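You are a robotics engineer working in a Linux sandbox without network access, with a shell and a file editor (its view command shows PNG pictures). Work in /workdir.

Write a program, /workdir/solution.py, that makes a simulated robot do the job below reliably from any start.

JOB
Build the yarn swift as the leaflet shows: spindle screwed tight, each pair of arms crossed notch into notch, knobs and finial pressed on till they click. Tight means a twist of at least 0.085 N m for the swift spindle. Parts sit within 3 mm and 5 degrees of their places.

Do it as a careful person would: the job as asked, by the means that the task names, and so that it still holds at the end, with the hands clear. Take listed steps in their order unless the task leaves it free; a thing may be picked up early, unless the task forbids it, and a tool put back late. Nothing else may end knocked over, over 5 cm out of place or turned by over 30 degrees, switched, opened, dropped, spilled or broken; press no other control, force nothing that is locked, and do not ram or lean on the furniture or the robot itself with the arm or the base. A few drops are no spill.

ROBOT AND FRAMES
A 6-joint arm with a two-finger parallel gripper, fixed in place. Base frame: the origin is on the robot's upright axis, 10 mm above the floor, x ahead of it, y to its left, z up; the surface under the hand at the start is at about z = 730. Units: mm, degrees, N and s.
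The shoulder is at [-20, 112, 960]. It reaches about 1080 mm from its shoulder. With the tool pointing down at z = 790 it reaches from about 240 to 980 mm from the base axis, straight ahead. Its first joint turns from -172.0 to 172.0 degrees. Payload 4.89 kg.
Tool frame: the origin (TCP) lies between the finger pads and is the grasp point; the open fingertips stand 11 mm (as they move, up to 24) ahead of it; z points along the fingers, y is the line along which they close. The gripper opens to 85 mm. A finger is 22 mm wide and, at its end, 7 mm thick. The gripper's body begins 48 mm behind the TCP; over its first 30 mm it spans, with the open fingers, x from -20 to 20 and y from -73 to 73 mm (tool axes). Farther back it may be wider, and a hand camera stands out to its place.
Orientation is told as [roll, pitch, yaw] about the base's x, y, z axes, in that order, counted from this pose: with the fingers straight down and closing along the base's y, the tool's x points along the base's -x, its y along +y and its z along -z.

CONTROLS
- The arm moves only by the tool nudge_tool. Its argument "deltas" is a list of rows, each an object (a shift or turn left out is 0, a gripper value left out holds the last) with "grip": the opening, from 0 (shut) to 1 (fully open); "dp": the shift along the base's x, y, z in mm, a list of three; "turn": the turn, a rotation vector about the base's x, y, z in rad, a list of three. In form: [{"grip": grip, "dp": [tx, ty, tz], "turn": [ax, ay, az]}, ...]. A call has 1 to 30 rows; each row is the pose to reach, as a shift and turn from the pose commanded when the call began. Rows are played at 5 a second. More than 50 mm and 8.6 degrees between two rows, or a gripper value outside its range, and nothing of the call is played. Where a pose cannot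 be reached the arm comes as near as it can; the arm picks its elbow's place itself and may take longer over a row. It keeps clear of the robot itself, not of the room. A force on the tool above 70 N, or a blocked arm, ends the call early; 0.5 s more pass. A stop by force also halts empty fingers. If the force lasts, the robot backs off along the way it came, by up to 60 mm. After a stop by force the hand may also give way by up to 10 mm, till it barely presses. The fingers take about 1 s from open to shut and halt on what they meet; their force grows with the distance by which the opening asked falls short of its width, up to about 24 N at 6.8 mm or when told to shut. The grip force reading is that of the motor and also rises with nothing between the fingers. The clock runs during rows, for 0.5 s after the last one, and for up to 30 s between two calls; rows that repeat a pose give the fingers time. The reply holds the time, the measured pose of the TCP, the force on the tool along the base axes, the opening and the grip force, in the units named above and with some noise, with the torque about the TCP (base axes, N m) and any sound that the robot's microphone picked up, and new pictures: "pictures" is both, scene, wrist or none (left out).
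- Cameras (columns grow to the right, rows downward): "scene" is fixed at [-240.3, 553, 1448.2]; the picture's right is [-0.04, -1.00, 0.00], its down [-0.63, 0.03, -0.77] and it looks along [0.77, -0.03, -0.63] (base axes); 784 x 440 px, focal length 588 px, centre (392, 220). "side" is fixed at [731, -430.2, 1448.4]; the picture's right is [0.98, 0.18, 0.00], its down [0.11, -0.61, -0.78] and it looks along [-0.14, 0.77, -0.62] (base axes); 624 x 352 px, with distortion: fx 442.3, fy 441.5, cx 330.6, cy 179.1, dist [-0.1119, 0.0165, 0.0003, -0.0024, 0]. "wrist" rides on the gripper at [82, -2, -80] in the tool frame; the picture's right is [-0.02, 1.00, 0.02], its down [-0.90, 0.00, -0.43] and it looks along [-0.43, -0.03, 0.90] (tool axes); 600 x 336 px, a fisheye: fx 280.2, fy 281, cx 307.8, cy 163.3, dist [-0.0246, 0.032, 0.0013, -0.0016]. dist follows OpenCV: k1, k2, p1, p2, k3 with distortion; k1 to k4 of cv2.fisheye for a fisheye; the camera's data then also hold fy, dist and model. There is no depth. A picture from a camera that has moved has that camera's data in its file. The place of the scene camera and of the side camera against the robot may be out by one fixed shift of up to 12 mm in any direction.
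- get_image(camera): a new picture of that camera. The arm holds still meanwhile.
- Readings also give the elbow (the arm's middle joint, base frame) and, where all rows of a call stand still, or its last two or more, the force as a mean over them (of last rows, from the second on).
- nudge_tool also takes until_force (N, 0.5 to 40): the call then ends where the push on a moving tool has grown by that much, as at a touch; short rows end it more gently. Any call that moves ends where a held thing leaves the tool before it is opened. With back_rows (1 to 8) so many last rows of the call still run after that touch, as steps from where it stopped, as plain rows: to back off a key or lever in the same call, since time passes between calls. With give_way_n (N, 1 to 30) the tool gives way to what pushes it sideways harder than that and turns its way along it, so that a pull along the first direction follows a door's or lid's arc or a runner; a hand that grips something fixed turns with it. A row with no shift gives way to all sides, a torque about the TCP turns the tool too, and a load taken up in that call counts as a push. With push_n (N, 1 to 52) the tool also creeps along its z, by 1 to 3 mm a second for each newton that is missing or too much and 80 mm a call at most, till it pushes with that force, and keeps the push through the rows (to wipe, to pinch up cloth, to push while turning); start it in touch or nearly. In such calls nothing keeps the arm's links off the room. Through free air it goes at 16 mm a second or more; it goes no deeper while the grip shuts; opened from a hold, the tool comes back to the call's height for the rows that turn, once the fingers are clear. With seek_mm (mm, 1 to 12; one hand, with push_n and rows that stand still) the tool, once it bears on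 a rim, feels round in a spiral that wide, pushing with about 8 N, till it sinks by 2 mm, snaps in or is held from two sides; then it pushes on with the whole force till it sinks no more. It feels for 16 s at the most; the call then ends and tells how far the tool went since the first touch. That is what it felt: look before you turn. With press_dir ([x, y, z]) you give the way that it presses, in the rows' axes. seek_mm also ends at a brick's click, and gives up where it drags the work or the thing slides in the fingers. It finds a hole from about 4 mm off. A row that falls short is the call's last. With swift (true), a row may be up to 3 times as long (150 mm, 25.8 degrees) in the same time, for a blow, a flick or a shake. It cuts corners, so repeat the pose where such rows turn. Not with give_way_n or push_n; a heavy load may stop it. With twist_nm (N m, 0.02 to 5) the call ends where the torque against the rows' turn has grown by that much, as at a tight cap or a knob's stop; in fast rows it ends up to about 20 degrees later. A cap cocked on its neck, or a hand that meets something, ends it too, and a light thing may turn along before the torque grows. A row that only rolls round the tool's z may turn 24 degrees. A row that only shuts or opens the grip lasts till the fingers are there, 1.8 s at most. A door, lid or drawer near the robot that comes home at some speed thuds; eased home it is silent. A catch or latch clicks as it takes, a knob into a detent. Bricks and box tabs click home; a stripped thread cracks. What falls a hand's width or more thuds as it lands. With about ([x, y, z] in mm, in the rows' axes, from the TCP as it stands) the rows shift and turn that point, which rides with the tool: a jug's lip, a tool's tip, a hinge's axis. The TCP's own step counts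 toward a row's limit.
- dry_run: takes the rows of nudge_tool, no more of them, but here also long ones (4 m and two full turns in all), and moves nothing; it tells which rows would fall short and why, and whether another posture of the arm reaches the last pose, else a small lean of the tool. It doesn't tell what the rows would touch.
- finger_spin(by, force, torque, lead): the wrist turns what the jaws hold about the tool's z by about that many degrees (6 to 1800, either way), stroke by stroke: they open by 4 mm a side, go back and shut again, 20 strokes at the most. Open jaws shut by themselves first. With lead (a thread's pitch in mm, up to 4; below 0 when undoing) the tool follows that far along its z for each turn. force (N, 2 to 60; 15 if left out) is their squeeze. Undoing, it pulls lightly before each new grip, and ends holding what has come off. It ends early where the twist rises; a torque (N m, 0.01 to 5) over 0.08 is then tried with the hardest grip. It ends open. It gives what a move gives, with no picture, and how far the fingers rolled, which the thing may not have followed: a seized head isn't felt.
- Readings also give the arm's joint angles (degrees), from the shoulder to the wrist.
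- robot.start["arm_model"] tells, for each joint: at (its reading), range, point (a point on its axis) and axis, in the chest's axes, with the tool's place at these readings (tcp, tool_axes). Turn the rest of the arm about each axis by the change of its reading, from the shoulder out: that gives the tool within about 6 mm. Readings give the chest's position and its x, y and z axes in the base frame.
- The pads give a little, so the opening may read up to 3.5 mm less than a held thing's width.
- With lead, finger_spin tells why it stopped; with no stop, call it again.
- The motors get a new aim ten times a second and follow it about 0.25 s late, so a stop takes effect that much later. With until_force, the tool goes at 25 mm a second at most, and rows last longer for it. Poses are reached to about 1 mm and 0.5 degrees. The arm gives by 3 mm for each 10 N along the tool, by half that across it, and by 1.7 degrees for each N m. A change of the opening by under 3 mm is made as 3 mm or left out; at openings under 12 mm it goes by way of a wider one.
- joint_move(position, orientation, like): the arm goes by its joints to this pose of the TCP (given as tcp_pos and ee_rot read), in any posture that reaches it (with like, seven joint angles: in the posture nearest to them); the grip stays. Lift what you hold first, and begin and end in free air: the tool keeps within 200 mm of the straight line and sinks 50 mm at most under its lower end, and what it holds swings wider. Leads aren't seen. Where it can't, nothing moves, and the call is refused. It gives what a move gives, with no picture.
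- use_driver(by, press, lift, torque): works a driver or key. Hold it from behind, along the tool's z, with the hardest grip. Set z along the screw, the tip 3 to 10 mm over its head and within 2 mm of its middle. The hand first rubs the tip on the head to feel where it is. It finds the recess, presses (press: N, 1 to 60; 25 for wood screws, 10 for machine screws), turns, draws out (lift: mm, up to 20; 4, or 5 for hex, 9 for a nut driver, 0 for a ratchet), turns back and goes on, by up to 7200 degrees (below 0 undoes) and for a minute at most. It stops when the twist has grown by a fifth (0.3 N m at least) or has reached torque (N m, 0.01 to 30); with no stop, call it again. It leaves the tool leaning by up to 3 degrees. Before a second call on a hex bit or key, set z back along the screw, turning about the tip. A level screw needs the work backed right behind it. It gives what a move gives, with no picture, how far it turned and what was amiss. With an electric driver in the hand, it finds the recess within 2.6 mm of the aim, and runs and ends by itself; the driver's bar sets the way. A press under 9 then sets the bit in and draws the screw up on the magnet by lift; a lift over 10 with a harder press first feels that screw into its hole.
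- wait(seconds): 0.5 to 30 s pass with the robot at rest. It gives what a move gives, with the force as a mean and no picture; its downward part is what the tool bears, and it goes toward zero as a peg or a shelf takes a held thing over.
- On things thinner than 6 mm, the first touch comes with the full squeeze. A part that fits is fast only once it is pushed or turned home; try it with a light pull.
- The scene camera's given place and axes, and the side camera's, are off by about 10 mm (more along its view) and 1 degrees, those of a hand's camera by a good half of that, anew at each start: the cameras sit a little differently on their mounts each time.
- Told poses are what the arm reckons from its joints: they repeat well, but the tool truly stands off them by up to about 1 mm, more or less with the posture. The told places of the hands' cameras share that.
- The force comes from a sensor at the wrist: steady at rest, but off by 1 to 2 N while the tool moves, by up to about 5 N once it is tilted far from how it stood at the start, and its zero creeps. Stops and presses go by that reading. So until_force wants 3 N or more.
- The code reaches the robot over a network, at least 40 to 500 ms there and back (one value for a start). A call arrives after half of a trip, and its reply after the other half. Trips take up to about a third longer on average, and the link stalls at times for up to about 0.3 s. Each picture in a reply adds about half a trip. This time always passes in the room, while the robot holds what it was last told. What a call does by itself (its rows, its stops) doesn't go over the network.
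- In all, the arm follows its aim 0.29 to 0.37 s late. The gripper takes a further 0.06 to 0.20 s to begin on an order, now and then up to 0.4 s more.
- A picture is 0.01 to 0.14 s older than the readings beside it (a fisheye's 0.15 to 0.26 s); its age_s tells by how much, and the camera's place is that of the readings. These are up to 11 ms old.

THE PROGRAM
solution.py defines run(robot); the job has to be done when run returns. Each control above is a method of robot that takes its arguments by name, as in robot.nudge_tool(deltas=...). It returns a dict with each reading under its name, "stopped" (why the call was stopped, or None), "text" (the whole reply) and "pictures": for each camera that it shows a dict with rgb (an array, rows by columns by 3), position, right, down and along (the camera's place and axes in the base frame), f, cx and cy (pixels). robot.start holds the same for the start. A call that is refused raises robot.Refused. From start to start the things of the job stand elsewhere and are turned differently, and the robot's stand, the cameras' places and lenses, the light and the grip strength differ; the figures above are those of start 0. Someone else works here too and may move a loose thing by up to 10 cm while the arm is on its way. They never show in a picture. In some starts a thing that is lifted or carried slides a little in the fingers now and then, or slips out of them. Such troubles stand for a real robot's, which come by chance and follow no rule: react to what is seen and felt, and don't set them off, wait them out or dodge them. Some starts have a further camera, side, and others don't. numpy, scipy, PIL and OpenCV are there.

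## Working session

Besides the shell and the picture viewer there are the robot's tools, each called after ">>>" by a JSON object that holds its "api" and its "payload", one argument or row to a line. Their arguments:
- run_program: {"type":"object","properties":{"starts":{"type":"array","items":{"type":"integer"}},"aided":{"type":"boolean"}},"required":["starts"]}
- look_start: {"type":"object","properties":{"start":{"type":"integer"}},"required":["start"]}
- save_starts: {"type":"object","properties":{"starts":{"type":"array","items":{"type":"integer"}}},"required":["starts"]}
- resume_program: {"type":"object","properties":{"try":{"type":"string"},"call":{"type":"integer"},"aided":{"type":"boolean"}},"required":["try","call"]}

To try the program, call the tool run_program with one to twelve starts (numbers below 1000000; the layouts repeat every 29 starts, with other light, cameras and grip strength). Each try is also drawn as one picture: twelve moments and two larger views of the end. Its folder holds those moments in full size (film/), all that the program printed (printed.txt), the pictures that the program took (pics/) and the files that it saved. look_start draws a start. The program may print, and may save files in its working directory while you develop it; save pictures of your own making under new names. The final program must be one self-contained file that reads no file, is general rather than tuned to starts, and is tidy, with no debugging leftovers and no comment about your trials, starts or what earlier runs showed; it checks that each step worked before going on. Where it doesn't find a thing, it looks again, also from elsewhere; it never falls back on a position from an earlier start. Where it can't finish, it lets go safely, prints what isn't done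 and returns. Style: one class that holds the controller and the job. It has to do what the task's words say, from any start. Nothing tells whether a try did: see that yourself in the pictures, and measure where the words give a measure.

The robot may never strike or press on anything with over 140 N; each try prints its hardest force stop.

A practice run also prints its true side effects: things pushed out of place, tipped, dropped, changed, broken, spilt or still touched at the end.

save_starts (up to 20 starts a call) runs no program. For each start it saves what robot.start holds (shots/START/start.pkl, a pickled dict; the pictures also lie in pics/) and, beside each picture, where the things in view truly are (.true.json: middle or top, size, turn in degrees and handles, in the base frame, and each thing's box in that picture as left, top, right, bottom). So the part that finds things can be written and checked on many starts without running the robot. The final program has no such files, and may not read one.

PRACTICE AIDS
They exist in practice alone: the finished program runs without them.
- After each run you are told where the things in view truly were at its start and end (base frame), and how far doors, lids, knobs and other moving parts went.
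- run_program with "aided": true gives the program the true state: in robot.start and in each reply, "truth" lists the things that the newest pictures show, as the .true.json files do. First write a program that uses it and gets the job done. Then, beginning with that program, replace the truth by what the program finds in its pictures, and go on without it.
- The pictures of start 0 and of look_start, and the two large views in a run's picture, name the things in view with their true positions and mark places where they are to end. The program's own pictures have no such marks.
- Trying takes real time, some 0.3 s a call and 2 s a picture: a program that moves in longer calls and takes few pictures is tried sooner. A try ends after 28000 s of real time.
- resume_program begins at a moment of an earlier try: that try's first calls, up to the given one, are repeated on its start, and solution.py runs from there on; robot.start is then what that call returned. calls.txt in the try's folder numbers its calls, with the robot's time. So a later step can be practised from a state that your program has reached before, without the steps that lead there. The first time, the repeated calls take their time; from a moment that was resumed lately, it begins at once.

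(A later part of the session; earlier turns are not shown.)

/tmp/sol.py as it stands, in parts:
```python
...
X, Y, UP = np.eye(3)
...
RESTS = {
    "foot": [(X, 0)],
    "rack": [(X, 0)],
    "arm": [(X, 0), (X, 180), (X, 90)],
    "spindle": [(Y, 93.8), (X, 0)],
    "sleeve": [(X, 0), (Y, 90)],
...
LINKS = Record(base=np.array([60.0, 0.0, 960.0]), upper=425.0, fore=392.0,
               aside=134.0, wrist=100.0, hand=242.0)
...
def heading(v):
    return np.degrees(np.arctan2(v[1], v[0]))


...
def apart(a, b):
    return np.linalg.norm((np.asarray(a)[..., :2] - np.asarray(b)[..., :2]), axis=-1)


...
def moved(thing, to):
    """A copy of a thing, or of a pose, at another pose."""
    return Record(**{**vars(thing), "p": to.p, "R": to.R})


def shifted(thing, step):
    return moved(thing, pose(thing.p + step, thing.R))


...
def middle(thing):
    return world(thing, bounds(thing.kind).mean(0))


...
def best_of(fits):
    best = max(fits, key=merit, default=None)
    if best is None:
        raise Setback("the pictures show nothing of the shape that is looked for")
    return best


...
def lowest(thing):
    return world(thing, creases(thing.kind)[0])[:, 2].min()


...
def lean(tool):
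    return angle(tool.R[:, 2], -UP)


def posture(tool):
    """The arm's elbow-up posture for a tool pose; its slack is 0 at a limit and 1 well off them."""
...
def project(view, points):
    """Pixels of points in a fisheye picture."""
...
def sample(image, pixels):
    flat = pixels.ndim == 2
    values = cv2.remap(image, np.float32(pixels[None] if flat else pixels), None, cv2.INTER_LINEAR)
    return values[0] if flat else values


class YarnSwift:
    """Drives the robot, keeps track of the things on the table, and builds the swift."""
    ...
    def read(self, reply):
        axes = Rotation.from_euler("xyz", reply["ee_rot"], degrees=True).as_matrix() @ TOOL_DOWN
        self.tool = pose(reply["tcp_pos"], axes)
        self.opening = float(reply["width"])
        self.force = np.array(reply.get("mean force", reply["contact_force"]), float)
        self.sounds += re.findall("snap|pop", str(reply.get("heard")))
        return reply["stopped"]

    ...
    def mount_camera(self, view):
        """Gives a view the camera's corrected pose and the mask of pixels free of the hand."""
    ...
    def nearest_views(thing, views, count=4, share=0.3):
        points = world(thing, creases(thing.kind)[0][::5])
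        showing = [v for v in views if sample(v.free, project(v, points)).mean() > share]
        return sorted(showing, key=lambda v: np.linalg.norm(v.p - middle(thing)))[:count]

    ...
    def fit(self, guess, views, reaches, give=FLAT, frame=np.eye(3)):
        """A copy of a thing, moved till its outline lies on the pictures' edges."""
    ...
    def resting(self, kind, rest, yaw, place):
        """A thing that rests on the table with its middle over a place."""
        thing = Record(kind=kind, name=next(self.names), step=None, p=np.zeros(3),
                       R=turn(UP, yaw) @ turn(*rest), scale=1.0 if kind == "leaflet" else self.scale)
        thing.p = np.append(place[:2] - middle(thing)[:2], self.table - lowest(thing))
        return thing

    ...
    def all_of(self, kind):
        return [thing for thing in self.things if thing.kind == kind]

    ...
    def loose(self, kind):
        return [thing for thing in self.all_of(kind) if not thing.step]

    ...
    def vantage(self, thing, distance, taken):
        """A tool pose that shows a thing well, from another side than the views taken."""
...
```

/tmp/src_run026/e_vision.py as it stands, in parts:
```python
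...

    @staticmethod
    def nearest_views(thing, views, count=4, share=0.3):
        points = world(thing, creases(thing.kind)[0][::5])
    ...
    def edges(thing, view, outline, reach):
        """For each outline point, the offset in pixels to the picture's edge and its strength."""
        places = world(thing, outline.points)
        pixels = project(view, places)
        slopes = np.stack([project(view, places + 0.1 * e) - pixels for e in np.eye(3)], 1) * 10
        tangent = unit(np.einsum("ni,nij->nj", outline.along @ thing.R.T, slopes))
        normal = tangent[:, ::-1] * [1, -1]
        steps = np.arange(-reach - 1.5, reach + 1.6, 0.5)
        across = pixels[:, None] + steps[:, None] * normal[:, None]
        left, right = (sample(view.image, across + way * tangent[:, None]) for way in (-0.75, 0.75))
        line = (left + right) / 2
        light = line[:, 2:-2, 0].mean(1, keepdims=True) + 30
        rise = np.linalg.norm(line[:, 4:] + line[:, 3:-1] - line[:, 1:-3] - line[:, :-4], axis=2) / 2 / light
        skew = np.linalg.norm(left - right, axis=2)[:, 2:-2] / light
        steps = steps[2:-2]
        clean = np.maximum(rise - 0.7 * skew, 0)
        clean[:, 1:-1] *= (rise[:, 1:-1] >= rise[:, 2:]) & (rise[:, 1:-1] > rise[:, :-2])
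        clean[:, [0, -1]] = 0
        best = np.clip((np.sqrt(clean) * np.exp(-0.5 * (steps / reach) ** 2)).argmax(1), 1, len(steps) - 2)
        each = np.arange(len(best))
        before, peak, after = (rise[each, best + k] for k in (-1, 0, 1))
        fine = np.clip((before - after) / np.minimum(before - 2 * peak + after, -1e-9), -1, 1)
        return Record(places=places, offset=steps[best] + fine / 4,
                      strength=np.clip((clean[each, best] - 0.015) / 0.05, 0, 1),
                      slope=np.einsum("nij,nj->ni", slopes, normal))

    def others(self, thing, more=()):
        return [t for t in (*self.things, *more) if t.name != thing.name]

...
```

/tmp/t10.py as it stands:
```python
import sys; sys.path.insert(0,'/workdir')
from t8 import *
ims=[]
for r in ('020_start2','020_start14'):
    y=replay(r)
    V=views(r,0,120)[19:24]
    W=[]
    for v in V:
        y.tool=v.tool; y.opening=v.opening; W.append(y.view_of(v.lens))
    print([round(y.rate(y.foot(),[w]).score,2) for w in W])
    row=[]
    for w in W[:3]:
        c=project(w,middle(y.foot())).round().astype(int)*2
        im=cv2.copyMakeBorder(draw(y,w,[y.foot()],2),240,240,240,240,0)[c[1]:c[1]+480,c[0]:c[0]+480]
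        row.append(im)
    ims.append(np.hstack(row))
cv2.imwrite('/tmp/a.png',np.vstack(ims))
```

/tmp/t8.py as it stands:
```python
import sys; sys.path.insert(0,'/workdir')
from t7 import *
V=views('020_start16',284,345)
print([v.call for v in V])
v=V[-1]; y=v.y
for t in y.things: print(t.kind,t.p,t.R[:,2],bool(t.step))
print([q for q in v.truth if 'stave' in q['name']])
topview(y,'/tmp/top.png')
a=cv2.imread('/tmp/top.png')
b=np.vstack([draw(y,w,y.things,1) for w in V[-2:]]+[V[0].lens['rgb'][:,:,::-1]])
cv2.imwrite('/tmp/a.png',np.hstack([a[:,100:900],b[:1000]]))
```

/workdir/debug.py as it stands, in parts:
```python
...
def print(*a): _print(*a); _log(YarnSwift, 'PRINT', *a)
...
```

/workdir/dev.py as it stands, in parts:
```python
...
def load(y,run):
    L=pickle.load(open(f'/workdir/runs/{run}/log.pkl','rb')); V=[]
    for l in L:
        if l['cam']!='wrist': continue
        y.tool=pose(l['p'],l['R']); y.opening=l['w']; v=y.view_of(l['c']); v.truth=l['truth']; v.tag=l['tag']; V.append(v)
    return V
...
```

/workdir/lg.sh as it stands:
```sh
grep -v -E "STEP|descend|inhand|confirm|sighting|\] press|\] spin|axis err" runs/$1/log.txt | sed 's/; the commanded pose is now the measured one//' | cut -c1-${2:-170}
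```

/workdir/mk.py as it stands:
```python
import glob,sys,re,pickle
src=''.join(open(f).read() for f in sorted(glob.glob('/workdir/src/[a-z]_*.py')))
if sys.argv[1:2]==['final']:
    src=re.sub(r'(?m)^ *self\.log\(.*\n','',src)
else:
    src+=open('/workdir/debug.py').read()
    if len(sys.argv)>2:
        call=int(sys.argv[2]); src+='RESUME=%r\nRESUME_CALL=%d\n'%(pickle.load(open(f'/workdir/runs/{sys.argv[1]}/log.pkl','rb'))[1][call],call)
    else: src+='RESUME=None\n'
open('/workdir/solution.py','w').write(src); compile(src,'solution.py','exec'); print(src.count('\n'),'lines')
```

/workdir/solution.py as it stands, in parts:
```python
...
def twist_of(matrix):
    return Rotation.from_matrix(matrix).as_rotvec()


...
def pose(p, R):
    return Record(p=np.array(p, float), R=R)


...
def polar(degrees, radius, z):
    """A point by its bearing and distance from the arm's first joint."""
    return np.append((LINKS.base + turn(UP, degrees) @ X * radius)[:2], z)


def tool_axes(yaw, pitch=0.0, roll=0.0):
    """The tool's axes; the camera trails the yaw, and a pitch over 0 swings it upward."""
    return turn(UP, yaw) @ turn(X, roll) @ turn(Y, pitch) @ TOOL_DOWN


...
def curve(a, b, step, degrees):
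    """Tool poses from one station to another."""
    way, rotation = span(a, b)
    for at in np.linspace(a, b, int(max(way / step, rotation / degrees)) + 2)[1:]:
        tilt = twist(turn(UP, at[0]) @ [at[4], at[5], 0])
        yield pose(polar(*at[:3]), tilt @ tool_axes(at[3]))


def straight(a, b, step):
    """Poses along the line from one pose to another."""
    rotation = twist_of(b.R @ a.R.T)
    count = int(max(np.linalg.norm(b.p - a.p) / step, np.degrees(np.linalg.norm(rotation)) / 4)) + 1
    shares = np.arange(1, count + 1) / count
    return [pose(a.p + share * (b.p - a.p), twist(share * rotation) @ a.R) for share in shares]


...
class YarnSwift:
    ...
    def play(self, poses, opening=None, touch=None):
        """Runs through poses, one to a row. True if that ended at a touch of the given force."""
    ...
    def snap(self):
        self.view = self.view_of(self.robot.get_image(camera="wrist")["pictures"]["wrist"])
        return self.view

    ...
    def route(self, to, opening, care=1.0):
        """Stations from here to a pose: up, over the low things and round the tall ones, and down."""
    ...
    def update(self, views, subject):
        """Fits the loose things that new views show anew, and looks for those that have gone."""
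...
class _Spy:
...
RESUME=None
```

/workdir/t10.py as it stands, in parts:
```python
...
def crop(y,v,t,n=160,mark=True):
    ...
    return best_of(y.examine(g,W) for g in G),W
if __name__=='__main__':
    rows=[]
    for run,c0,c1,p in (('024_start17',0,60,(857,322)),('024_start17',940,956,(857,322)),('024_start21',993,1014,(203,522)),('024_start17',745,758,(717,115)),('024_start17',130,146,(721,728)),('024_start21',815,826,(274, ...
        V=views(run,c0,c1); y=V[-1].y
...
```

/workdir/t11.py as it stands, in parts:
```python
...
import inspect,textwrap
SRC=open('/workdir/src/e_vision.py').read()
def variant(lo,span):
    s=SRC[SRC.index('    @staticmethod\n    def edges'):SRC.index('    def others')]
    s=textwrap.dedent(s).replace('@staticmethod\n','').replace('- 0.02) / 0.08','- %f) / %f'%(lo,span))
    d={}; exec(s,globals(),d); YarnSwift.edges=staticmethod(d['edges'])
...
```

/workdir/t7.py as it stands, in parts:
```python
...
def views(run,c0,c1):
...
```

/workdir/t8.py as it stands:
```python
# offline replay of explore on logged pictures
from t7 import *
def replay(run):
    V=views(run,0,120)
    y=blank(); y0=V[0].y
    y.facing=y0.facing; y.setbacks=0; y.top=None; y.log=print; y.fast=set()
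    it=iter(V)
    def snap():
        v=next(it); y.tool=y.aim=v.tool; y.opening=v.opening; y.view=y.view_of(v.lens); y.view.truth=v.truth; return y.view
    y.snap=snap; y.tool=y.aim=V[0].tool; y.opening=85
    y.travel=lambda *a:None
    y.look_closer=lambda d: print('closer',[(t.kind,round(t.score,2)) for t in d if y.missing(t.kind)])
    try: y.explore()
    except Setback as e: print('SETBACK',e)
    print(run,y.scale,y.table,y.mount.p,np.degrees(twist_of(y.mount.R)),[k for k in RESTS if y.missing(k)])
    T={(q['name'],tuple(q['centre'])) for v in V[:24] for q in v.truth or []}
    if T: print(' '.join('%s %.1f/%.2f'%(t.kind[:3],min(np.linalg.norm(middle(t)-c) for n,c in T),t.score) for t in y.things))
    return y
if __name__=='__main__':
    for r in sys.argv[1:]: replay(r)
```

View /tmp/a.png

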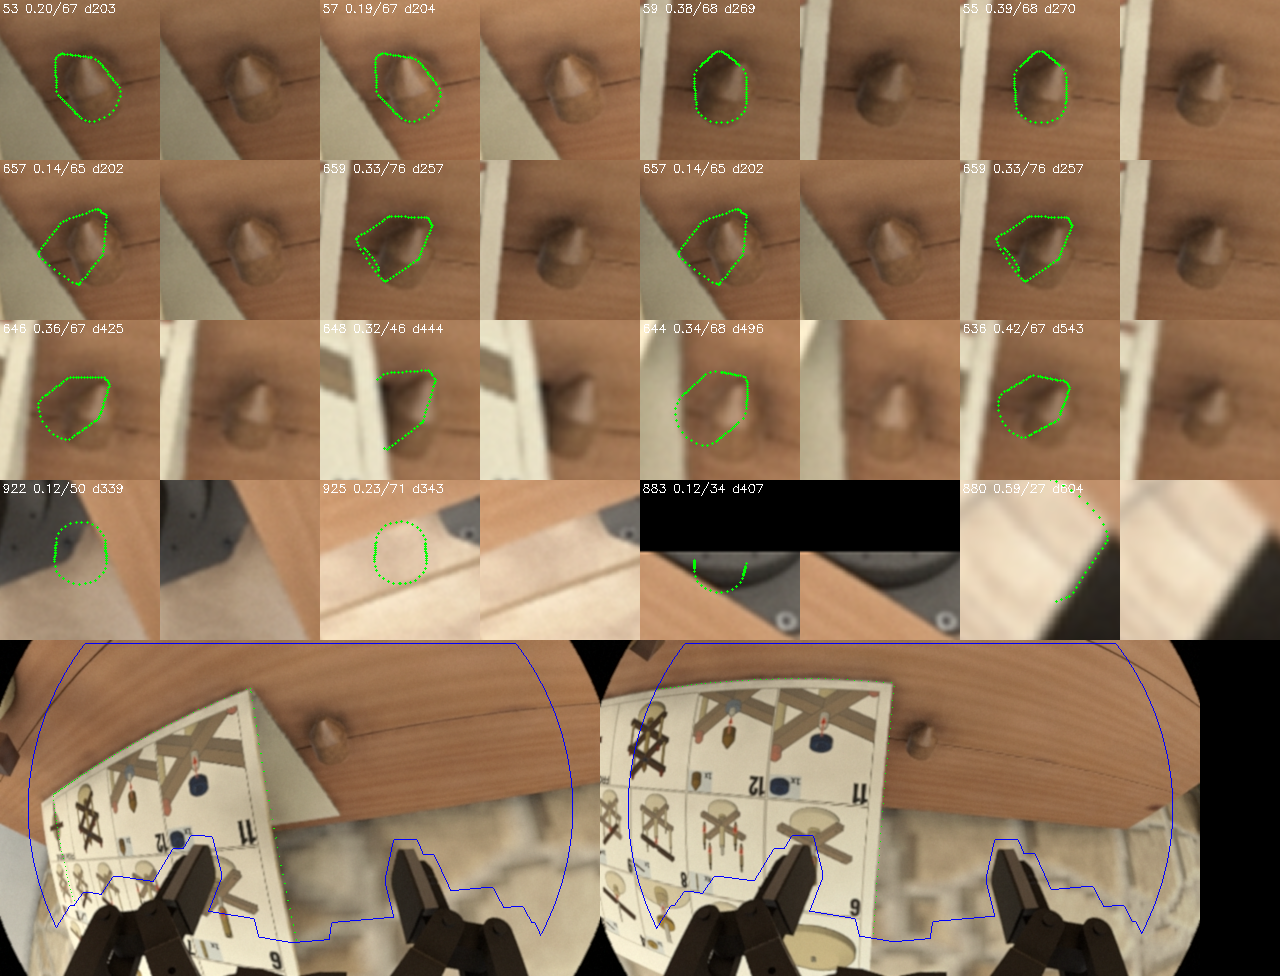

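```bash
cd /workdir && cat > t12.py <<'EOF'
from t10 import *
rows=[]
for run,c0,c1,p in (('026_start30',53,55,(725,748)),('026_start30',657,659,(725,748)),('026_start30',0,44,(725,748))):
    V=views(run,c0,c1); y=views(run,59,59)[-1].y
    for v in V: y.mount_camera(v)
    t0=time.time()
    G=[y.resting('finial',r,yaw,np.array(p)+[dx,dy]) for r in RESTS['finial'] for yaw in (range(0,360,20) if r[0] is Y else [0]) for dx in range(-8,9,4) for dy in range(-8,9,4)]
    W=y.nearest_views(G[0],V,4)
    F=sorted((y.fit(g,W,(4,3,2,2)) for g in G),key=merit,reverse=True)
    print(time.time()-t0,[(round(t.score,2),*middle(t)[:2].round(),round(heading(t.R[:,2])),round(t.R[2,2],1)) for t in F[:8]].__repr__().replace('np.float64',''))
    t=F[0]
    rows.append(np.hstack([crop(y,v,t,n=320,mark=m) for v in W[:2] for m in (True,False)]))
cv2.imwrite('/tmp/a.png',np.vstack(rows))
EOF
python3 t12.py
```

```text
8.508179903030396 [((0.38), (729.0), (752.0), -141, (0.0)), ((0.34), (730.0), (752.0), -139, (0.0)), ((0.34), (727.0), (752.0), -145, (-0.0)), ((0.32), (729.0), (748.0), -133, (-0.0)), ((0.29), (732.0), (748.0), -123, (-0.0)), ((0.28), (731.0), (750.0), -125, (-0.0)), ((0.28), (729.0), (748.0), -128, (-0.0)), ((0.28), (728.0), (755.0), -156, (0.0))]
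8.258917808532715 [((0.43), (727.0), (752.0), -146, (-0.0)), ((0.42), (728.0), (752.0), -144, (-0.0)), ((0.38), (727.0), (752.0), -152, (-0.0)), ((0.35), (728.0), (755.0), -157, (0.0)), ((0.32), (730.0), (752.0), -140, (0.0)), ((0.3), (733.0), (755.0), -152, (-0.0)), ((0.3), (729.0), (748.0), -132, (-0.0)), ((0.29), (733.0), (756.0), -145, (-0.0))]
15.614200353622437 [((0.36), (728.0), (752.0), -143, (0.0)), ((0.36), (726.0), (746.0), 139, (-0.5)), ((0.36), (728.0), (752.0), -144, (-0.0)), ((0.35), (729.0), (752.0), -141, (0.0)), ((0.35), (727.0), (747.0), 142, (-0.5)), ((0.35), (730.0), (752.0), -141, (0.0)), ((0.34), (727.0), (746.0), 141, (-0.5)), ((0.33), (730.0), (747.0), -167, (-0.0))]
```

View /tmp/a.png

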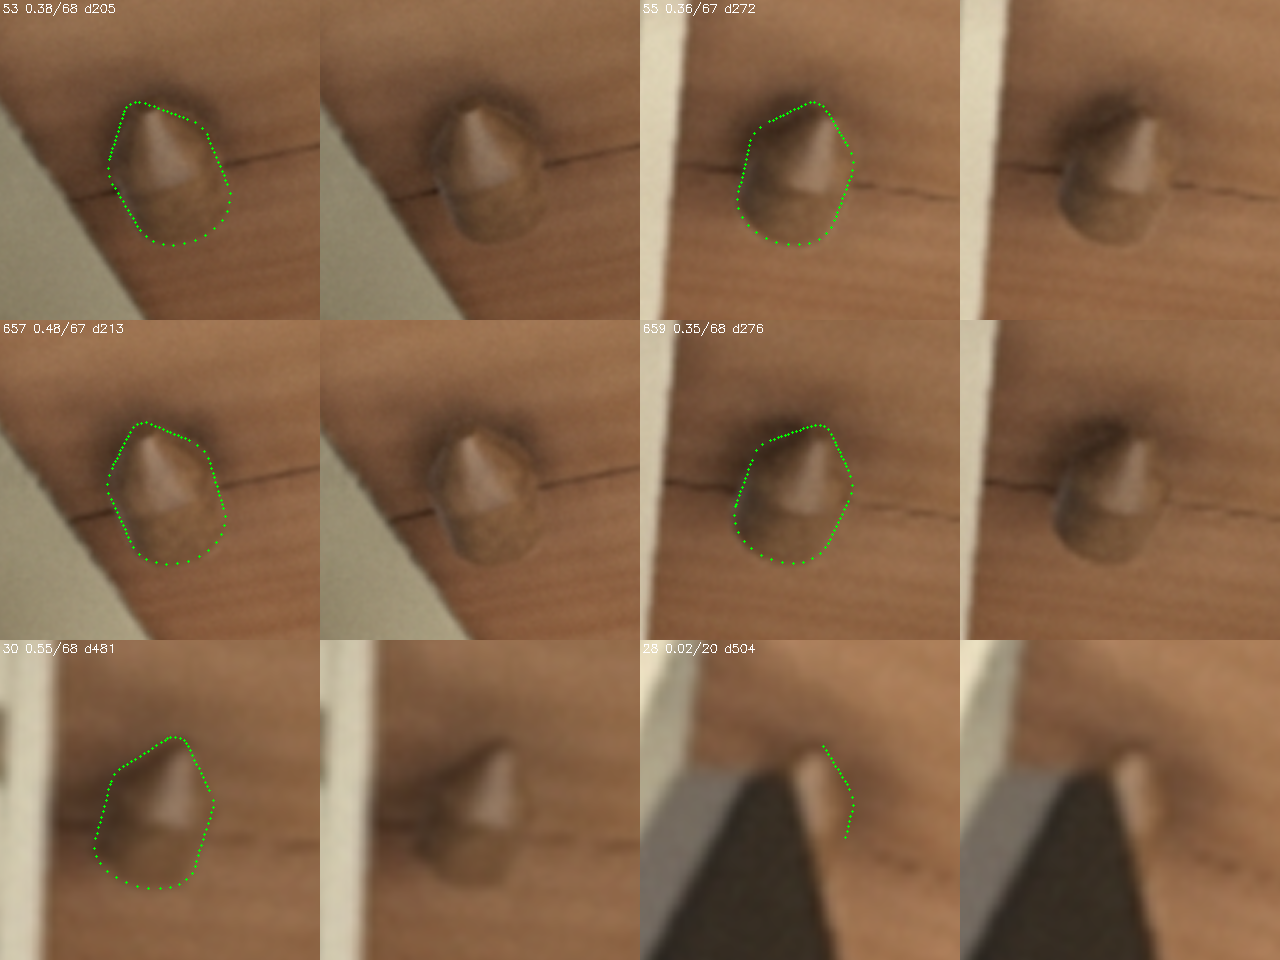

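```bash
cd /workdir && cat > t12.py <<'EOF'
from t10 import *
rows=[]
C=[('026_start30',657,(727,752)),('026_start30',659,(727,752)),('026_start30',30,(727,752)),('024_start17',955,(857,322)),('024_start17',947,(857,322))]
for run in ('025_start57','025_start54','025_start52','020_start3'):
    V=views(run,0,70); t=V[-1].y.all_of('finial')[0]; v=V[-1].y.nearest_views(t,V,1)[0]; C.append((run,v.call,middle(t)[:2]))
for run,c,p in C:
    v=views(run,c,c)[0]; y=views(run,50,90)[-1].y; y.mount_camera(v)
    t=y.resting('finial',(Y,90),0,np.array(p)); rgb=v.lens['rgb']; f=np.float32(rgb)+8
    u=project(v,middle(t)).astype(int); win=np.s_[max(u[1]-30,0):u[1]+30,max(u[0]-30,0):u[0]+30]
    col=[crop(y,v,t,mark=False)]
    L=np.log(f)
    for ch in (L[...,0]-L[...,1],L[...,1]-L[...,2],L[...,0]-2*L[...,1]+L[...,2]):
        v.lens['rgb']=np.uint8(np.clip(128+700*(ch-np.median(ch[win])),0,255))[...,None].repeat(3,2); col.append(crop(y,v,t,mark=False))
    rows.append(np.vstack(col))
cv2.imwrite('/tmp/a.png',np.hstack(rows))
EOF
python3 t12.py
```

```text
(no output)
```

View /tmp/a.png

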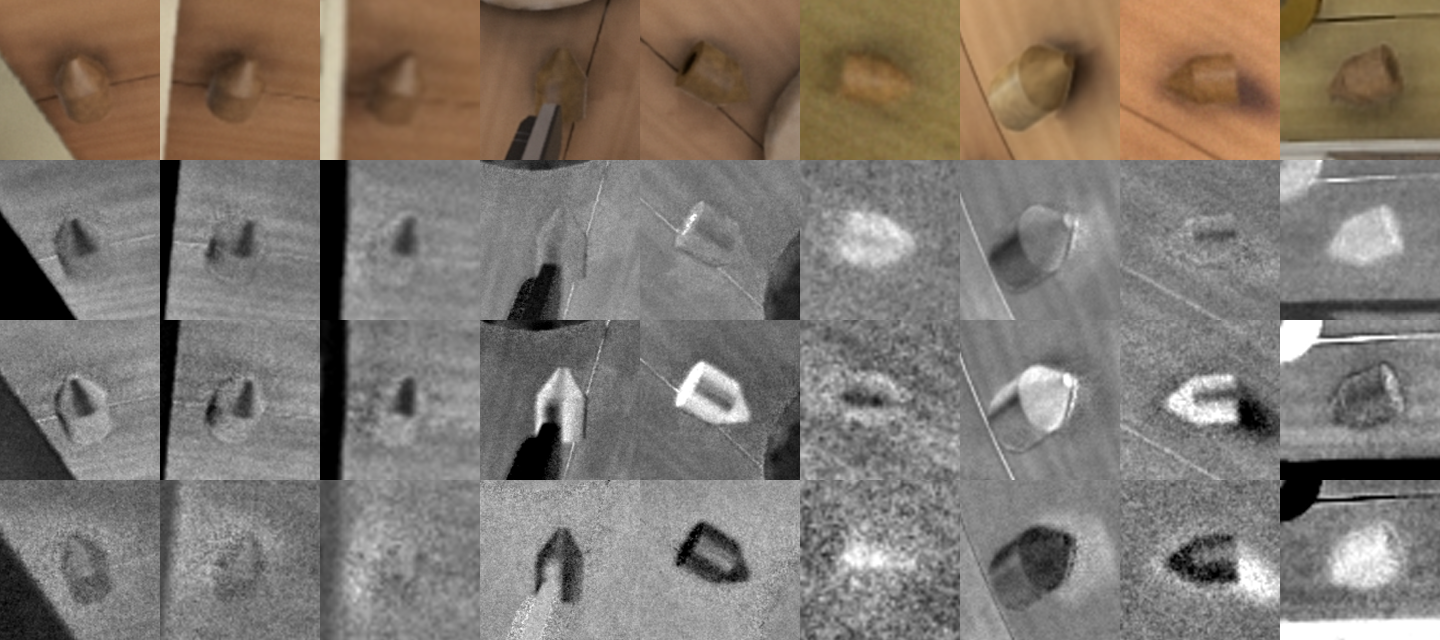

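```bash
cd /workdir && cat > t15.py <<'EOF'
from t10 import *
import textwrap
def whitening(rgb,floor):
    f=np.log(cv2.GaussianBlur(np.float32(rgb[20:-100,120:-120]),(0,0),0.6)+20)
    d=np.concatenate([(f[2::3,::3]-f[:-2:3,::3]).reshape(-1,3),(f[::3,2::3]-f[::3,:-2:3]).reshape(-1,3)])
    W=np.eye(3)
    for _ in range(4):
        n=np.linalg.norm(d@W,axis=1); k=d[n<=np.quantile(n,.75)]
        W=np.linalg.inv(np.linalg.cholesky(k.T@k/len(k)*1.4+floor**2*np.eye(3))).T
    return np.float32(W)
SRC=open('/workdir/src/e_vision.py').read()
OLD=YarnSwift.edges
def variant(floor,lo,span):
    if not floor: YarnSwift.edges=staticmethod(OLD); return
    s=textwrap.dedent(SRC[SRC.index('    @staticmethod\n    def edges'):SRC.index('    def others')]).replace('@staticmethod\n','')
    s=s.replace('- 0.015) / 0.05','- %f) / %f'%(lo,span)).replace('sample(view.image,','sample(view.f,')
    s=s.replace('    line = (left + right) / 2\n','    m=(left+right).mean(1,keepdims=True)/2+20; left=left/m@view.W; right=right/m@view.W\n    line = (left + right) / 2\n').replace('line[:, 2:-2, 0].mean(1, keepdims=True) + 30','1')
    d={}; exec(s,globals(),d); YarnSwift.edges=staticmethod(d['edges'])
def prep(V,floor):
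    for v in V: v.f=np.float32(v.lens['rgb']); v.W=whitening(v.lens['rgb'],floor)
def dense(y,V,p):
    G=[y.resting('finial',r,yaw,np.array(p)+[dx,dy]) for r in RESTS['finial'] for yaw in (range(0,360,30) if r[0] is Y else [0]) for dx in (-5,0,5) for dy in (-5,0,5)]
    return best_of(y.fit(g,V,(5,4,3,2,2)) for g in G)
if __name__=='__main__':
    C=[('026_start30',53,55,(727,752)),('026_start30',657,659,(727,752)),('024_start17',947,949,(857,322)),('026_start30',608,612,(248,989)),('026_start30',765,769,(826,190)),('024_start21',1266,1337,(120,174))]
    for var in eval(sys.argv[1]):
        variant(*var); out=[]
        for run,c0,c1,p in C:
            V=views(run,c0,c1); y=V[-1].y; y.things=[t for t in y.things if t.kind!='finial']; V=y.nearest_views(y.resting('finial',(X,0),0,np.array(p)),V,2); prep(V,var[0] or .01)
            t=dense(y,V,p); out.append('%.2f(%.0f,%.0f,%.0f)'%(t.score,*(middle(t)[:2]-p),heading(t.R[:,2])))
        print(var,*out,1/np.linalg.svd(V[0].W)[1]*100,flush=True)
EOF
export OMP_NUM_THREADS=1 OPENBLAS_NUM_THREADS=1; (python3 t15.py "[(0,0,0),(.004,1.,2.5),(.004,1.5,3)]" > /tmp/o1 2>&1 &  python3 t15.py "[(.008,.7,2),(.002,1.2,2.5),(.004,.7,2)]" > /tmp/o2 2>&1; wait); cat /tmp/o1 /tmp/o2
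```

```text
(0, 0, 0) 0.37(1,0,-145) 0.43(1,0,-148) 0.60(1,0,143) 0.30(-5,-3,-2) 0.23(4,-5,72) 0.34(3,-10,-62) [1.28 1.38 3.28]
(0.004, 1.0, 2.5) 0.49(1,0,-146) 0.51(1,0,-148) 0.66(1,0,143) 0.31(-5,-3,-2) 0.37(-0,-1,-144) 0.33(3,-10,-62) [0.84 0.98 3.39]
(0.004, 1.5, 3) 0.42(1,-0,-146) 0.45(1,0,-148) 0.66(1,0,143) 0.30(-5,-3,-2) 0.28(-0,-1,-76) 0.32(3,-10,-62) [0.84 0.98 3.39]
(0.008, 0.7, 2) 0.51(1,-0,-148) 0.52(0,0,-149) 0.65(1,0,143) 0.29(-5,-4,-2) 0.39(5,-0,48) 0.35(3,-10,-63) [1.12 1.22 3.31]
(0.002, 1.2, 2.5) 0.51(1,0,-147) 0.52(1,0,-148) 0.65(1,0,143) 0.29(-4,-3,-3) 0.42(0,-1,45) 0.33(3,-10,-62) [0.75 0.92 3.44]
(0.004, 0.7, 2) 0.54(1,-0,-147) 0.58(1,0,-149) 0.66(1,0,143) 0.29(-5,-4,-2) 0.44(0,-1,123) 0.35(3,-10,-63) [0.84 0.98 3.39]
```

```bash
cd /workdir && cat > t12.py <<'EOF'
from t10 import *
import re
for run in sys.argv[1:]:
    out=[]
    for kind in ('finial','knob','spindle','collar','ring','sleeve'):
        m=[int(c) for c in re.findall(r'\[(\d+)\] pick '+kind[:3],open(f'runs/{run}/log.txt').read())]
        if not m: continue
        V=views(run,m[0]-3,m[0]); y=V[-1].y
        t=min(y.loose(kind),key=lambda t:sum(np.linalg.norm(project(v,middle(t))-[300,168]) for v in V)); F=[]
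        for s in np.arange(.9,1.1,.0125):
            g=moved(t,t); g.scale=y.scale*s; g=shifted(g,(middle(t)-middle(g))*[1,1,0]+(y.table-lowest(g))*UP); F.append(y.fit(g,V,(4,3,2,2),(20,20,2,.2,.2,20)))
        b=best_of(F); out.append('%s %.3f %.2f/%.2f z%.1f'%(kind[:3],b.scale/y.scale,b.score,F[8].score,lowest(b)-y.table))
    print(run,'%.2f'%y.scale,' | '.join(out))
EOF
python3 t12.py 026_start{73,84,82,46,86,65,42}; for r in 84 46 86 42; do echo == $r; sh lg.sh 026_start$r | grep -B2 -A3 Setback | head -44; done
```

```text
026_start73 1.01 fin 0.987 0.77/0.75 z0.5 | kno 0.975 0.92/0.85 z0.6 | spi 1.000 0.80/0.80 z0.9 | col 0.987 0.87/0.84 z0.9 | rin 1.000 0.90/0.90 z0.6 | sle 1.000 0.84/0.84 z1.0
026_start84 0.99 fin 1.000 0.71/0.71 z-0.5 | kno 0.987 0.87/0.87 z-0.3 | spi 1.000 0.78/0.78 z0.8 | col 1.000 0.85/0.85 z0.3 | rin 1.000 0.93/0.93 z0.1 | sle 1.012 0.83/0.83 z-0.7
026_start82 1.02 fin 1.000 0.78/0.78 z-0.4 | kno 0.987 0.87/0.86 z0.4 | spi 1.000 0.75/0.75 z-0.1 | col 1.000 0.87/0.87 z0.1 | rin 1.000 0.89/0.89 z0.1 | sle 1.000 0.86/0.86 z0.3
026_start46 1.04 fin 0.987 0.70/0.68 z-0.8 | kno 0.962 0.88/0.70 z0.1 | spi 1.000 0.60/0.60 z-0.3 | col 0.987 0.83/0.76 z0.3 | rin 1.000 0.83/0.83 z0.3 | sle 1.000 0.77/0.77 z0.8
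026_start86 1.04 fin 1.000 0.77/0.77 z0.1 | kno 0.975 0.88/0.76 z-0.3 | spi 1.012 0.67/0.66 z-0.6 | col 0.987 0.84/0.81 z0.7 | rin 1.000 0.88/0.88 z0.6 | sle 1.000 0.86/0.86 z0.4
026_start65 1.06 fin 1.000 0.69/0.69 z0.1 | kno 0.975 0.84/0.78 z0.4 | spi 0.987 0.65/0.63 z0.6 | col 0.987 0.79/0.77 z-0.1 | rin 1.000 0.84/0.84 z0.2 | sle 1.000 0.71/0.71 z0.3
026_start42 1.07 fin 1.000 0.79/0.79 z0.1 | kno 0.987 0.89/0.86 z0.1 | spi 1.000 0.77/0.77 z0.9 | col 1.000 0.89/0.89 z0.5 | rin 1.000 0.88/0.88 z0.6 | sle 1.000 0.91/0.91 z0.5
== 84
[313] pick arm(937,271,745.7)0.82 lean 0 grasp [-50.    -0.    -7.73] gap 9.0
[318] !! nudge_tool None stopped in row 6: the held thing left the tool
[319] PRINT Setback: stopped in row 6: the held thing left the tool.
[337] pick arm(939,268,745.6)0.82 lean 0 grasp [-50.    -0.    -7.73] gap 9.0
[339] PRINT Setback: the arm is no longer where it was seen.
[350] UPDATE gone ['arm(939,268,745.6)0.82'] new ['arm(1020,260,745.7)0.77']
[354] pick arm(1020,260,745.6)0.79 lean 12 grasp [-88.15  -0.    -9.5 ] gap 9.0
[364] rubbed [-0.3  -0.21  0.16] [ 0.  -0.6 -0.6]
== 46
[301] pick sta(536,436,817.1)0.72 lean 0 grasp [  0.     0.   117.27] gap 9.0
[321] pick arm(969,142,746.1)0.75 lean 0 grasp [-34.    0.   25.4] gap 4.5
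[323] PRINT Setback: the arm is no longer where it was seen.
[334] UPDATE gone ['arm(969,142,746.1)0.75'] new ['arm(1015,182,745.9)0.75']
[338] pick arm(1014,182,746.2)0.74 lean 12 grasp [-37.12   0.    27.17] gap 9.0
[348] rubbed [-0.08  0.04  0.43] [ 0.6  0.5 -0.6]
== 86
[159] pick arm(704,239,744.8)0.76 lean 0 grasp [-68.    -0.    -6.63] gap 9.0
[164] !! nudge_tool None stopped in row 6: the held thing left the tool
[165] PRINT Setback: stopped in row 6: the held thing left the tool.
[185] pick arm(703,238,744.6)0.78 lean 0 grasp [-68.    -0.    -6.63] gap 9.0
[208] pick sle(149,388,787.2)0.86 lean 0 grasp [  0.     0.   107.91] gap 9.0
[213] !! nudge_tool None stopped in row 6: the held thing left the tool
[214] PRINT Setback: stopped in row 6: the held thing left the tool.
[226] PRINT Setback: the arm fell short of its aim.
[230] PRINT Setback: the arm fell short of its aim.
[236] HUNT sleeve
[280] pick sle(148,385,787.3)0.83 lean 12 grasp [  3.15   0.   109.68] gap 9.0
[305] pick sta(402,725,815.7)0.75 lean 0 grasp [  0.     0.   117.89] gap 9.0
--
[559] pick fin(345,963,749.4)0.76 lean 30 grasp [-21.62   0.    19.77] gap 2.0
[566] !! nudge_tool thud stopped in row 5: the held thing left the tool
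[567] PRINT Setback: stopped in row 5: the held thing left the tool.
[595] pick fin(151,651,748.7)0.69 lean 13 grasp [13.72  0.    4.43] gap 9.0
[603]   SLID
[612] UPDATE gone ['fin(70,614,749.4)0.69'] new ['fin(72,620,749.4)0.78']
--
[756]   SLID
[758]   SLID
[758] PRINT Setback: the finial can't be set down as it is held.
[768] pick col(403,725,762.1)0.79 lean 12 grasp [-3.01  0.   26.32] gap 9.0
[775]   SLID
[790] UPDATE gone ['fin(23,682,758.2)0.78'] new ['fin(23,687,754.8)0.73']
== 42
[293] pick arm(528,263,753.0)0.86 lean 0 grasp [34.    0.   25.33] gap 9.0
[314] pick arm(940,276,752.8)0.82 lean 0 grasp [-34.    -0.    -6.13] gap 9.0
[317] PRINT Setback: the fingers met something over the arm.
[327] UPDATE gone ['arm(940,276,752.8)0.82'] new ['arm(904,318,752.8)0.83']
[332] pick arm(904,318,752.9)0.81 lean 0 grasp [-34.    -0.    -6.13] gap 9.0
[356] pick kno(482,766,754.1)0.86 lean 12 grasp [-3.27  0.   28.21] gap 9.0
--
[467] pick fin(515,391,758.2)0.78 lean 44 grasp [12.41  0.   26.24] gap 9.0
[483] prop 182.42 32.01
[483] PRINT Setback: the rack has no free way.
[493] prop 182.37 32.17
[493] PRINT Setback: the rack has no free way.
[503] prop 182.46 32.28
[503] PRINT Setback: the rack has no free way.
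[513] prop 182.44 32.43
[513] PRINT Setback: the rack has no free way.
[523] prop 182.52 32.36
[523] PRINT Setback: the rack has no free way.
[534] prop 182.28 32.45
[534] PRINT Setback: the rack has no free way.
[544] prop 182.42 32.64
[544] PRINT Setback: the rack has no free way.
[554] prop 182.28 32.52
[554] PRINT Setback: the rack has no free way.
[565] pick fin(472,602,797.9)0.88 lean 12 grasp [-3.11  0.   27.22] gap 9.0
[576] PRINT Not done: knobs pressed on, prop cleared away, collar, finial pressed on
```

```bash
cd /workdir && grep -E "^\[(59[5-9]|60[0-9]|7[4-9][0-9]|8[0-9][0-9])\]" runs/026_start86/log.txt | cut -c1-150; cat > t12.py <<'EOF'
from t10 import *
V=views('026_start86',215,230); print([v.call for v in V])
for v in V:
    a=posture(v.tool); print(v.call,v.tool.p,round(lean(v.tool)),'pan %.0f roll %.0f slack %.2f'%(a.pan,a.roll,a.slack), 'r',round(apart(v.tool.p,LINKS.base)))
v=V[-1]; y=v.y; y.aim=y.tool; print(y.loose('sleeve'))
g=y.resting('sleeve',(X,0),0,np.array((149,388.)))
for n,d in ((2,310),(1,210),(0,210),(1,200)):
    t=y.vantage(g,d,V[len(V)-n:]); a=posture(t); print(n,d,t.p,t.R[:,2],'pan %.0f roll %.0f slack %.2f'%(a.pan,a.roll,a.slack),a.limbs[0][0],a.limbs[1][:2],a.limbs[2][1],'cam',t.p+t.R@[100,0,-90])
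ims=[]
for c in (603,756,758,775):
    v=views('026_start86',c,c)[0]; y=v.y; ims.append(np.vstack([crop(y,v,v.held[0],n=300,mark=m) for m in (1,0)]))
cv2.imwrite('/tmp/a.png',np.hstack(ims))
EOF
python3 t12.py; sed -n 214,232p runs/026_start86/calls.txt | tr '\n' ';'
```

```text
[595] pick fin(151,651,748.7)0.69 lean 13 grasp [13.72  0.    4.43] gap 9.0
[603] inhand finial 0.68 34 0.85 34 [0.25 0.03 0.79] 0.14
[603]   SLID
[605] inhand finial 0.85 34 0.85 34 [ 0.02  0.02 -0.14] 0.03
[606] descend [-0.2  -0.15  0.62] [ 2.1  0.6 -2.3]
[749] pick fin(403,725,788.4)0.82 lean 12 grasp [ 3.12  0.   27.23] gap 9.0
[756] inhand finial 0.54 39 0.85 38 [-0.    0.09  1.02] 0.39
[756]   SLID
[758] inhand finial 0.7 38 0.86 38 [0.09 0.11 0.66] -0.21
[758]   SLID
[758] PRINT Setback: the finial can't be set down as it is held.
[759] === STEP clear_prop cpu 144
[761] inhand finial 0.87 38 0.88 38 [-0.03  0.08  0.05] -0.09
[762] descend [-0.12  0.02  0.14] [ 1.2  0.5 -2. ]
[764] === STEP 15 collar cpu 145
[768] pick col(403,725,762.1)0.79 lean 12 grasp [-3.01  0.   26.32] gap 9.0
[775] inhand collar 0.34 53 0.76 52 [0.14 0.04 0.92] 0.4
[775]   SLID
[777] inhand collar 0.8 52 0.8 52 [ 0.27 -0.03 -0.36] 0.15
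[779] descend [-0.17  0.36 -0.05] [ 0.8 -0.1  0.6]
[785] confirm 0.84 136 [-0.08  0.27 -0.18] 0.1
[785] === STEP 16 finial pressed on cpu 149
[790] UPDATE gone ['fin(23,682,758.2)0.78'] new ['fin(23,687,754.8)0.73']
[794] pick fin(23,687,755.2)0.75 lean 0 grasp [ 0.    0.   25.45] gap 9.0
[801] inhand finial 0.79 35 0.82 35 [-0.04 -0.01  0.26] -0.12
[803] descend [-0.02  0.15  0.68] [0.9 0.6 0.8]
[809] confirm 0.76 139 [0.36 0.24 1.57] 0.26
[814] press 0.23 3.8 []
[815] press 0.33 5.8 []
[816] !! nudge_tool snap 
[816] press 1.23 8.0 ['snap']
[818] PRINT The swift is built.
[224]
224 [107.5 380.1 986.9] 14 pan 70 roll 47 slack 1.00 r 383
[]
2 310 [182.7  351.86 995.79] [-0.2   0.19 -0.96] pan 38 roll -99 slack 1.00 [ 231.55  306.43 1228.42] (array([ 153.17,  244.48, 1232.78]), array([ 248.68,  123.67, 1232.78])) [ -54.86  -90.81 1358.98] cam [ 271.26  269.51 1054.74]
1 210 [147.52 384.73 909.19] [-0.27  0.06 -0.96] pan 48 roll -120 slack 1.00 [ 212.54  369.81 1141.82] (array([ 146.28,  296.19, 1155.61]), array([ 260.75,  193.18, 1155.61])) [  32.27  -30.81 1382.97] cam [265.39 357.69 968.14]
0 210 [150.48 391.27 909.19] [ 0.27 -0.06 -0.96] pan 67 roll 80 slack 1.00 [  85.46  406.19 1141.82] (array([  46.74,  314.12, 1136.9 ]), array([ 188.7 ,  254.42, 1136.9 ])) [  52.46  -17.92 1384.55] cam [ 32.61 418.31 968.14]
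1 200 [142.65 385.84 900.53] [-0.27  0.06 -0.96] pan 49 roll -119 slack 1.00 [ 207.66  370.93 1133.16] (array([ 142.24,  296.51, 1146.67]), array([ 257.91,  194.84, 1146.67])) [  36.66  -26.55 1383.53] cam [260.52 358.81 959.48]
214 795.1 s wait;215 796.3 s nudge_tool;216 798.6 s nudge_tool;217 802.7 s nudge_tool;218 803.8 s wait;219 804.6 s nudge_tool;220 805.7 s wait;221 806.5 s nudge_tool;222 807.6 s wait;223 808.4 s nudge_tool;224 808.5 s get_image;225 810.4 s nudge_tool;226 811.5 s wait;227 812.3 s nudge_tool;228 813.1 s nudge_tool;229 818.7 s nudge_tool;230 819.7 s wait;231 820.6 s nudge_tool;232 822.8 s nudge_tool;
```

View /tmp/a.png

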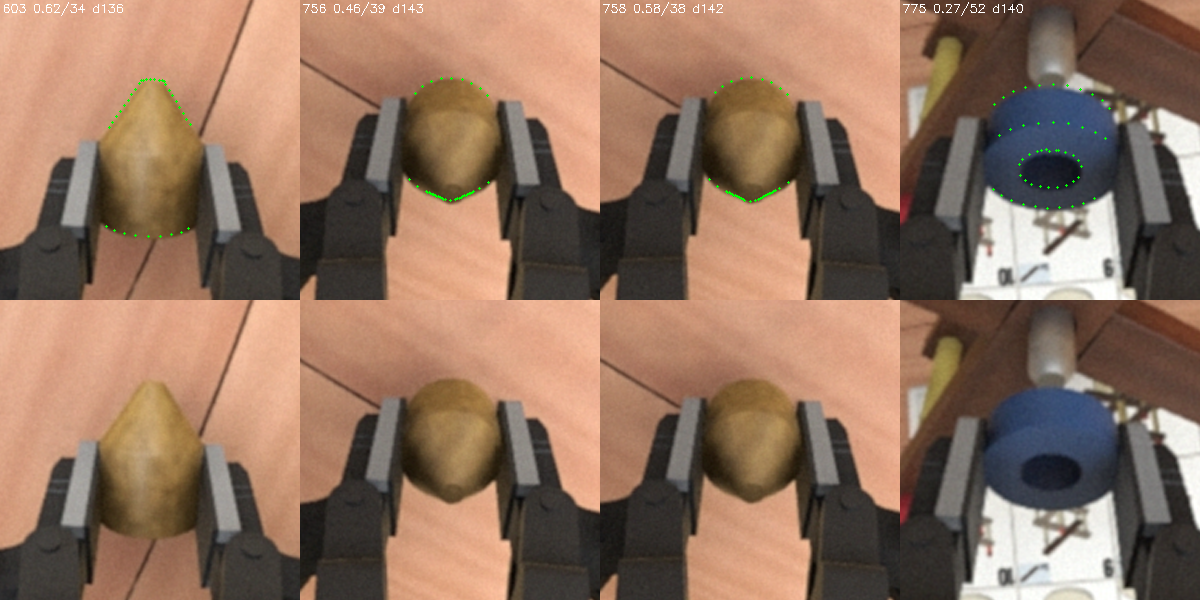

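```bash
cd /workdir && python3 mk.py && python3 - <<'EOF'
import pickle
L,S=pickle.load(open('/workdir/runs/026_start86/log.pkl','rb'))
st=[l['state'] for l in L if l['call']==224][0]
open('/workdir/solution.py','a').write('RESUME=%r\n'%st+'''
def run(robot):
    y = YarnSwift(_Spy(robot)); vars(y).update(pickle.loads(RESUME)); y.names = itertools.count(10 ** 6)
    v=y.snap(); g=y.resting('sleeve',(X,0),0,np.array((149,388.))); t=y.vantage(g,310,[v])
    st=y.route(t,85); P=[q for a,b in zip(st,st[1:]) for q in curve(a,b,30,7)][:30]
    rows=[{"dp": (to.p - y.aim.p).tolist(), "turn": twist_of(to.R @ y.aim.R.T).tolist()} for to in P]
    _print(len(rows), robot.start['text'][:500]); _print(robot.dry_run(deltas=rows)['text'][:900])
    _print(robot.nudge_tool(deltas=rows)['text'][:900]); _print(P[-1].p)
''')
EOF
```

```text
2126 lines
```

>>> {"api": "resume_program", "payload": {
  "try": "026_start86",
  "call": 224
}}

```text
start 86: the program ran to its end; ended at 810 s after 3 calls; force stops 0; side effects: none; picture: runs/027_start86/film.png
truly, at the start (base frame, mm): 
truly, at the end (base frame, mm): 
24 taken
would fall short: row 4, 5, 6, 7, 8, 9, 10, 11, 12, 13, 14, 15, 16, 17, 18, 19, 20, 21, 22, 23, 24 (row 4: the arm would meet the robot's body; short by 5.0 mm and 7.0 degrees; another posture of the arm reaches the last pose)
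time: 810.2
tcp_pos: [114.4, 378.1, 987.2]
ee_rot: [-2.8, -11.5, 32.1]
contact_force: [-0.3, -0.5, -0.6]
wrist_torque: [0.08, -0.08, 0.02]
width: 84.7
grasp_force: 0.0
joint angles: [67.2, -16.6, 0.0, 130.2, 121.5, 98.9, 34.7]
elbow: [6.1, -109.1, 1367.1]
out of reach, approached as far as the arm can: row 4 (row 4: the arm would meet the robot's body; short by 5.0 mm and 7.0 degrees)
joints allow a turn about the tool's z of: [0.0, -210.0]
chest position: [-0.0, 0.1, 959.9]
chest axes: [[1.0, 0.0, 0.0], [0.0, 1.0, 0.0], [0.0, 0.0, 1.0]]
[182.6  351.82 995.6 ]
```

```bash
cd /workdir && python3 - <<'EOF'
import cv2,glob,json,numpy as np
a=cv2.imread(sorted(glob.glob('/workdir/runs/027_start86/film/*'))[-1]); b=cv2.imread(glob.glob('/workdir/runs/027_start86/pics/*wrist.png')[-1])
print(a.shape,json.load(open('/workdir/runs/026_start86/pics/000_scene.json')))
a=cv2.resize(a,(784,440)); b=cv2.copyMakeBorder(b,0,104,0,0,0)
cv2.imwrite('/tmp/a.png',np.hstack([a,b]))
EOF
```

```text
(400, 640, 3) {'position': [-289.4, 723.0, 1564.9], 'right': [-0.1854, -0.9827, 0.0], 'down': [-0.7306, 0.1379, -0.6688], 'along': [0.6572, -0.124, -0.7435], 'f': 447.6, 'cx': 392.0, 'cy': 220.0, 'age_s': 0.111}
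```

View /tmp/a.png

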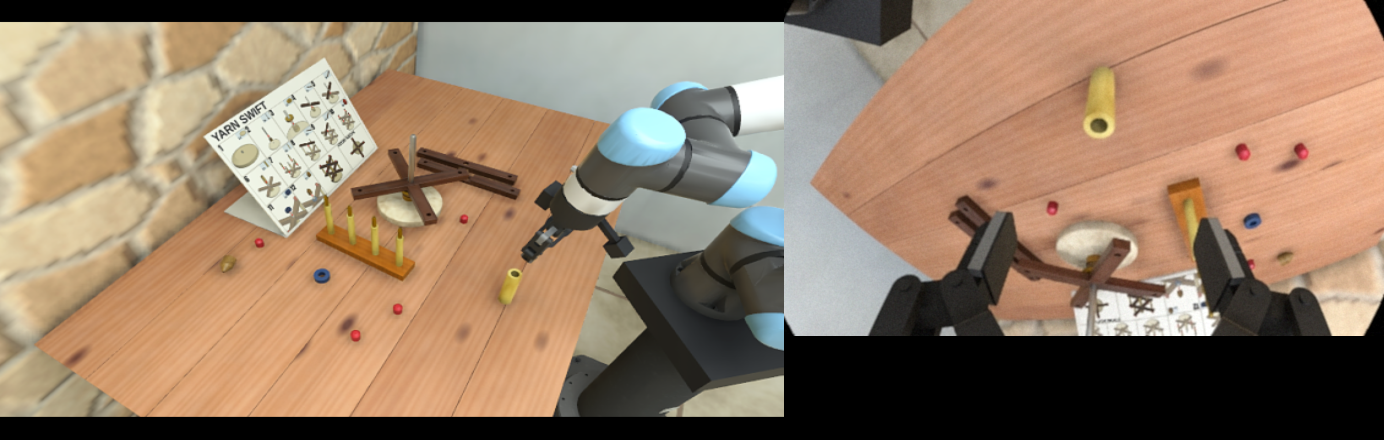

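```bash
cd /workdir && python3 mk.py && cat >> solution.py <<'EOF'
def run(robot):
    y = YarnSwift(robot); y.play(straight(y.aim,pose(polar(y.facing,560,1080),tool_axes(y.facing)),30)); rng=np.random.default_rng(1); D=[]
    for k in range(420):
        b=y.facing+rng.uniform(-45,45); z=rng.choice([770,800,850,900,950,1000,1060,1120]); yaw=b+rng.uniform(-150,130)
        R=tool_axes(yaw,rng.choice([0,0,12,-16,-34,-45,34]))
        P=[pose(polar(b,r,z),R) for r in np.linspace(600,252,30)]
        P=[p for p in P if posture(p).slack>-0.5]
        if not P: continue
        rows=[{"dp": (to.p - y.aim.p).tolist(), "turn": twist_of(to.R @ y.aim.R.T).tolist()} for to in P]
        try: D.append((P,robot.dry_run(deltas=rows)['text']))
        except robot.Refused as e: D.append((P,'REFUSED '+str(e)))
    pickle.dump(D,open('dry.pkl','wb'))
EOF
```

```text
2126 lines
```

>>> {"api": "run_program", "payload": {
  "starts": [86],
  "aided": true
}}

```text
start 86: the program ran to its end; ended at 28 s after 421 calls; force stops 0; side effects: none; picture: runs/028_start86/film.png
truly, at the start (base frame, mm): 
truly, at the end (base frame, mm):
```

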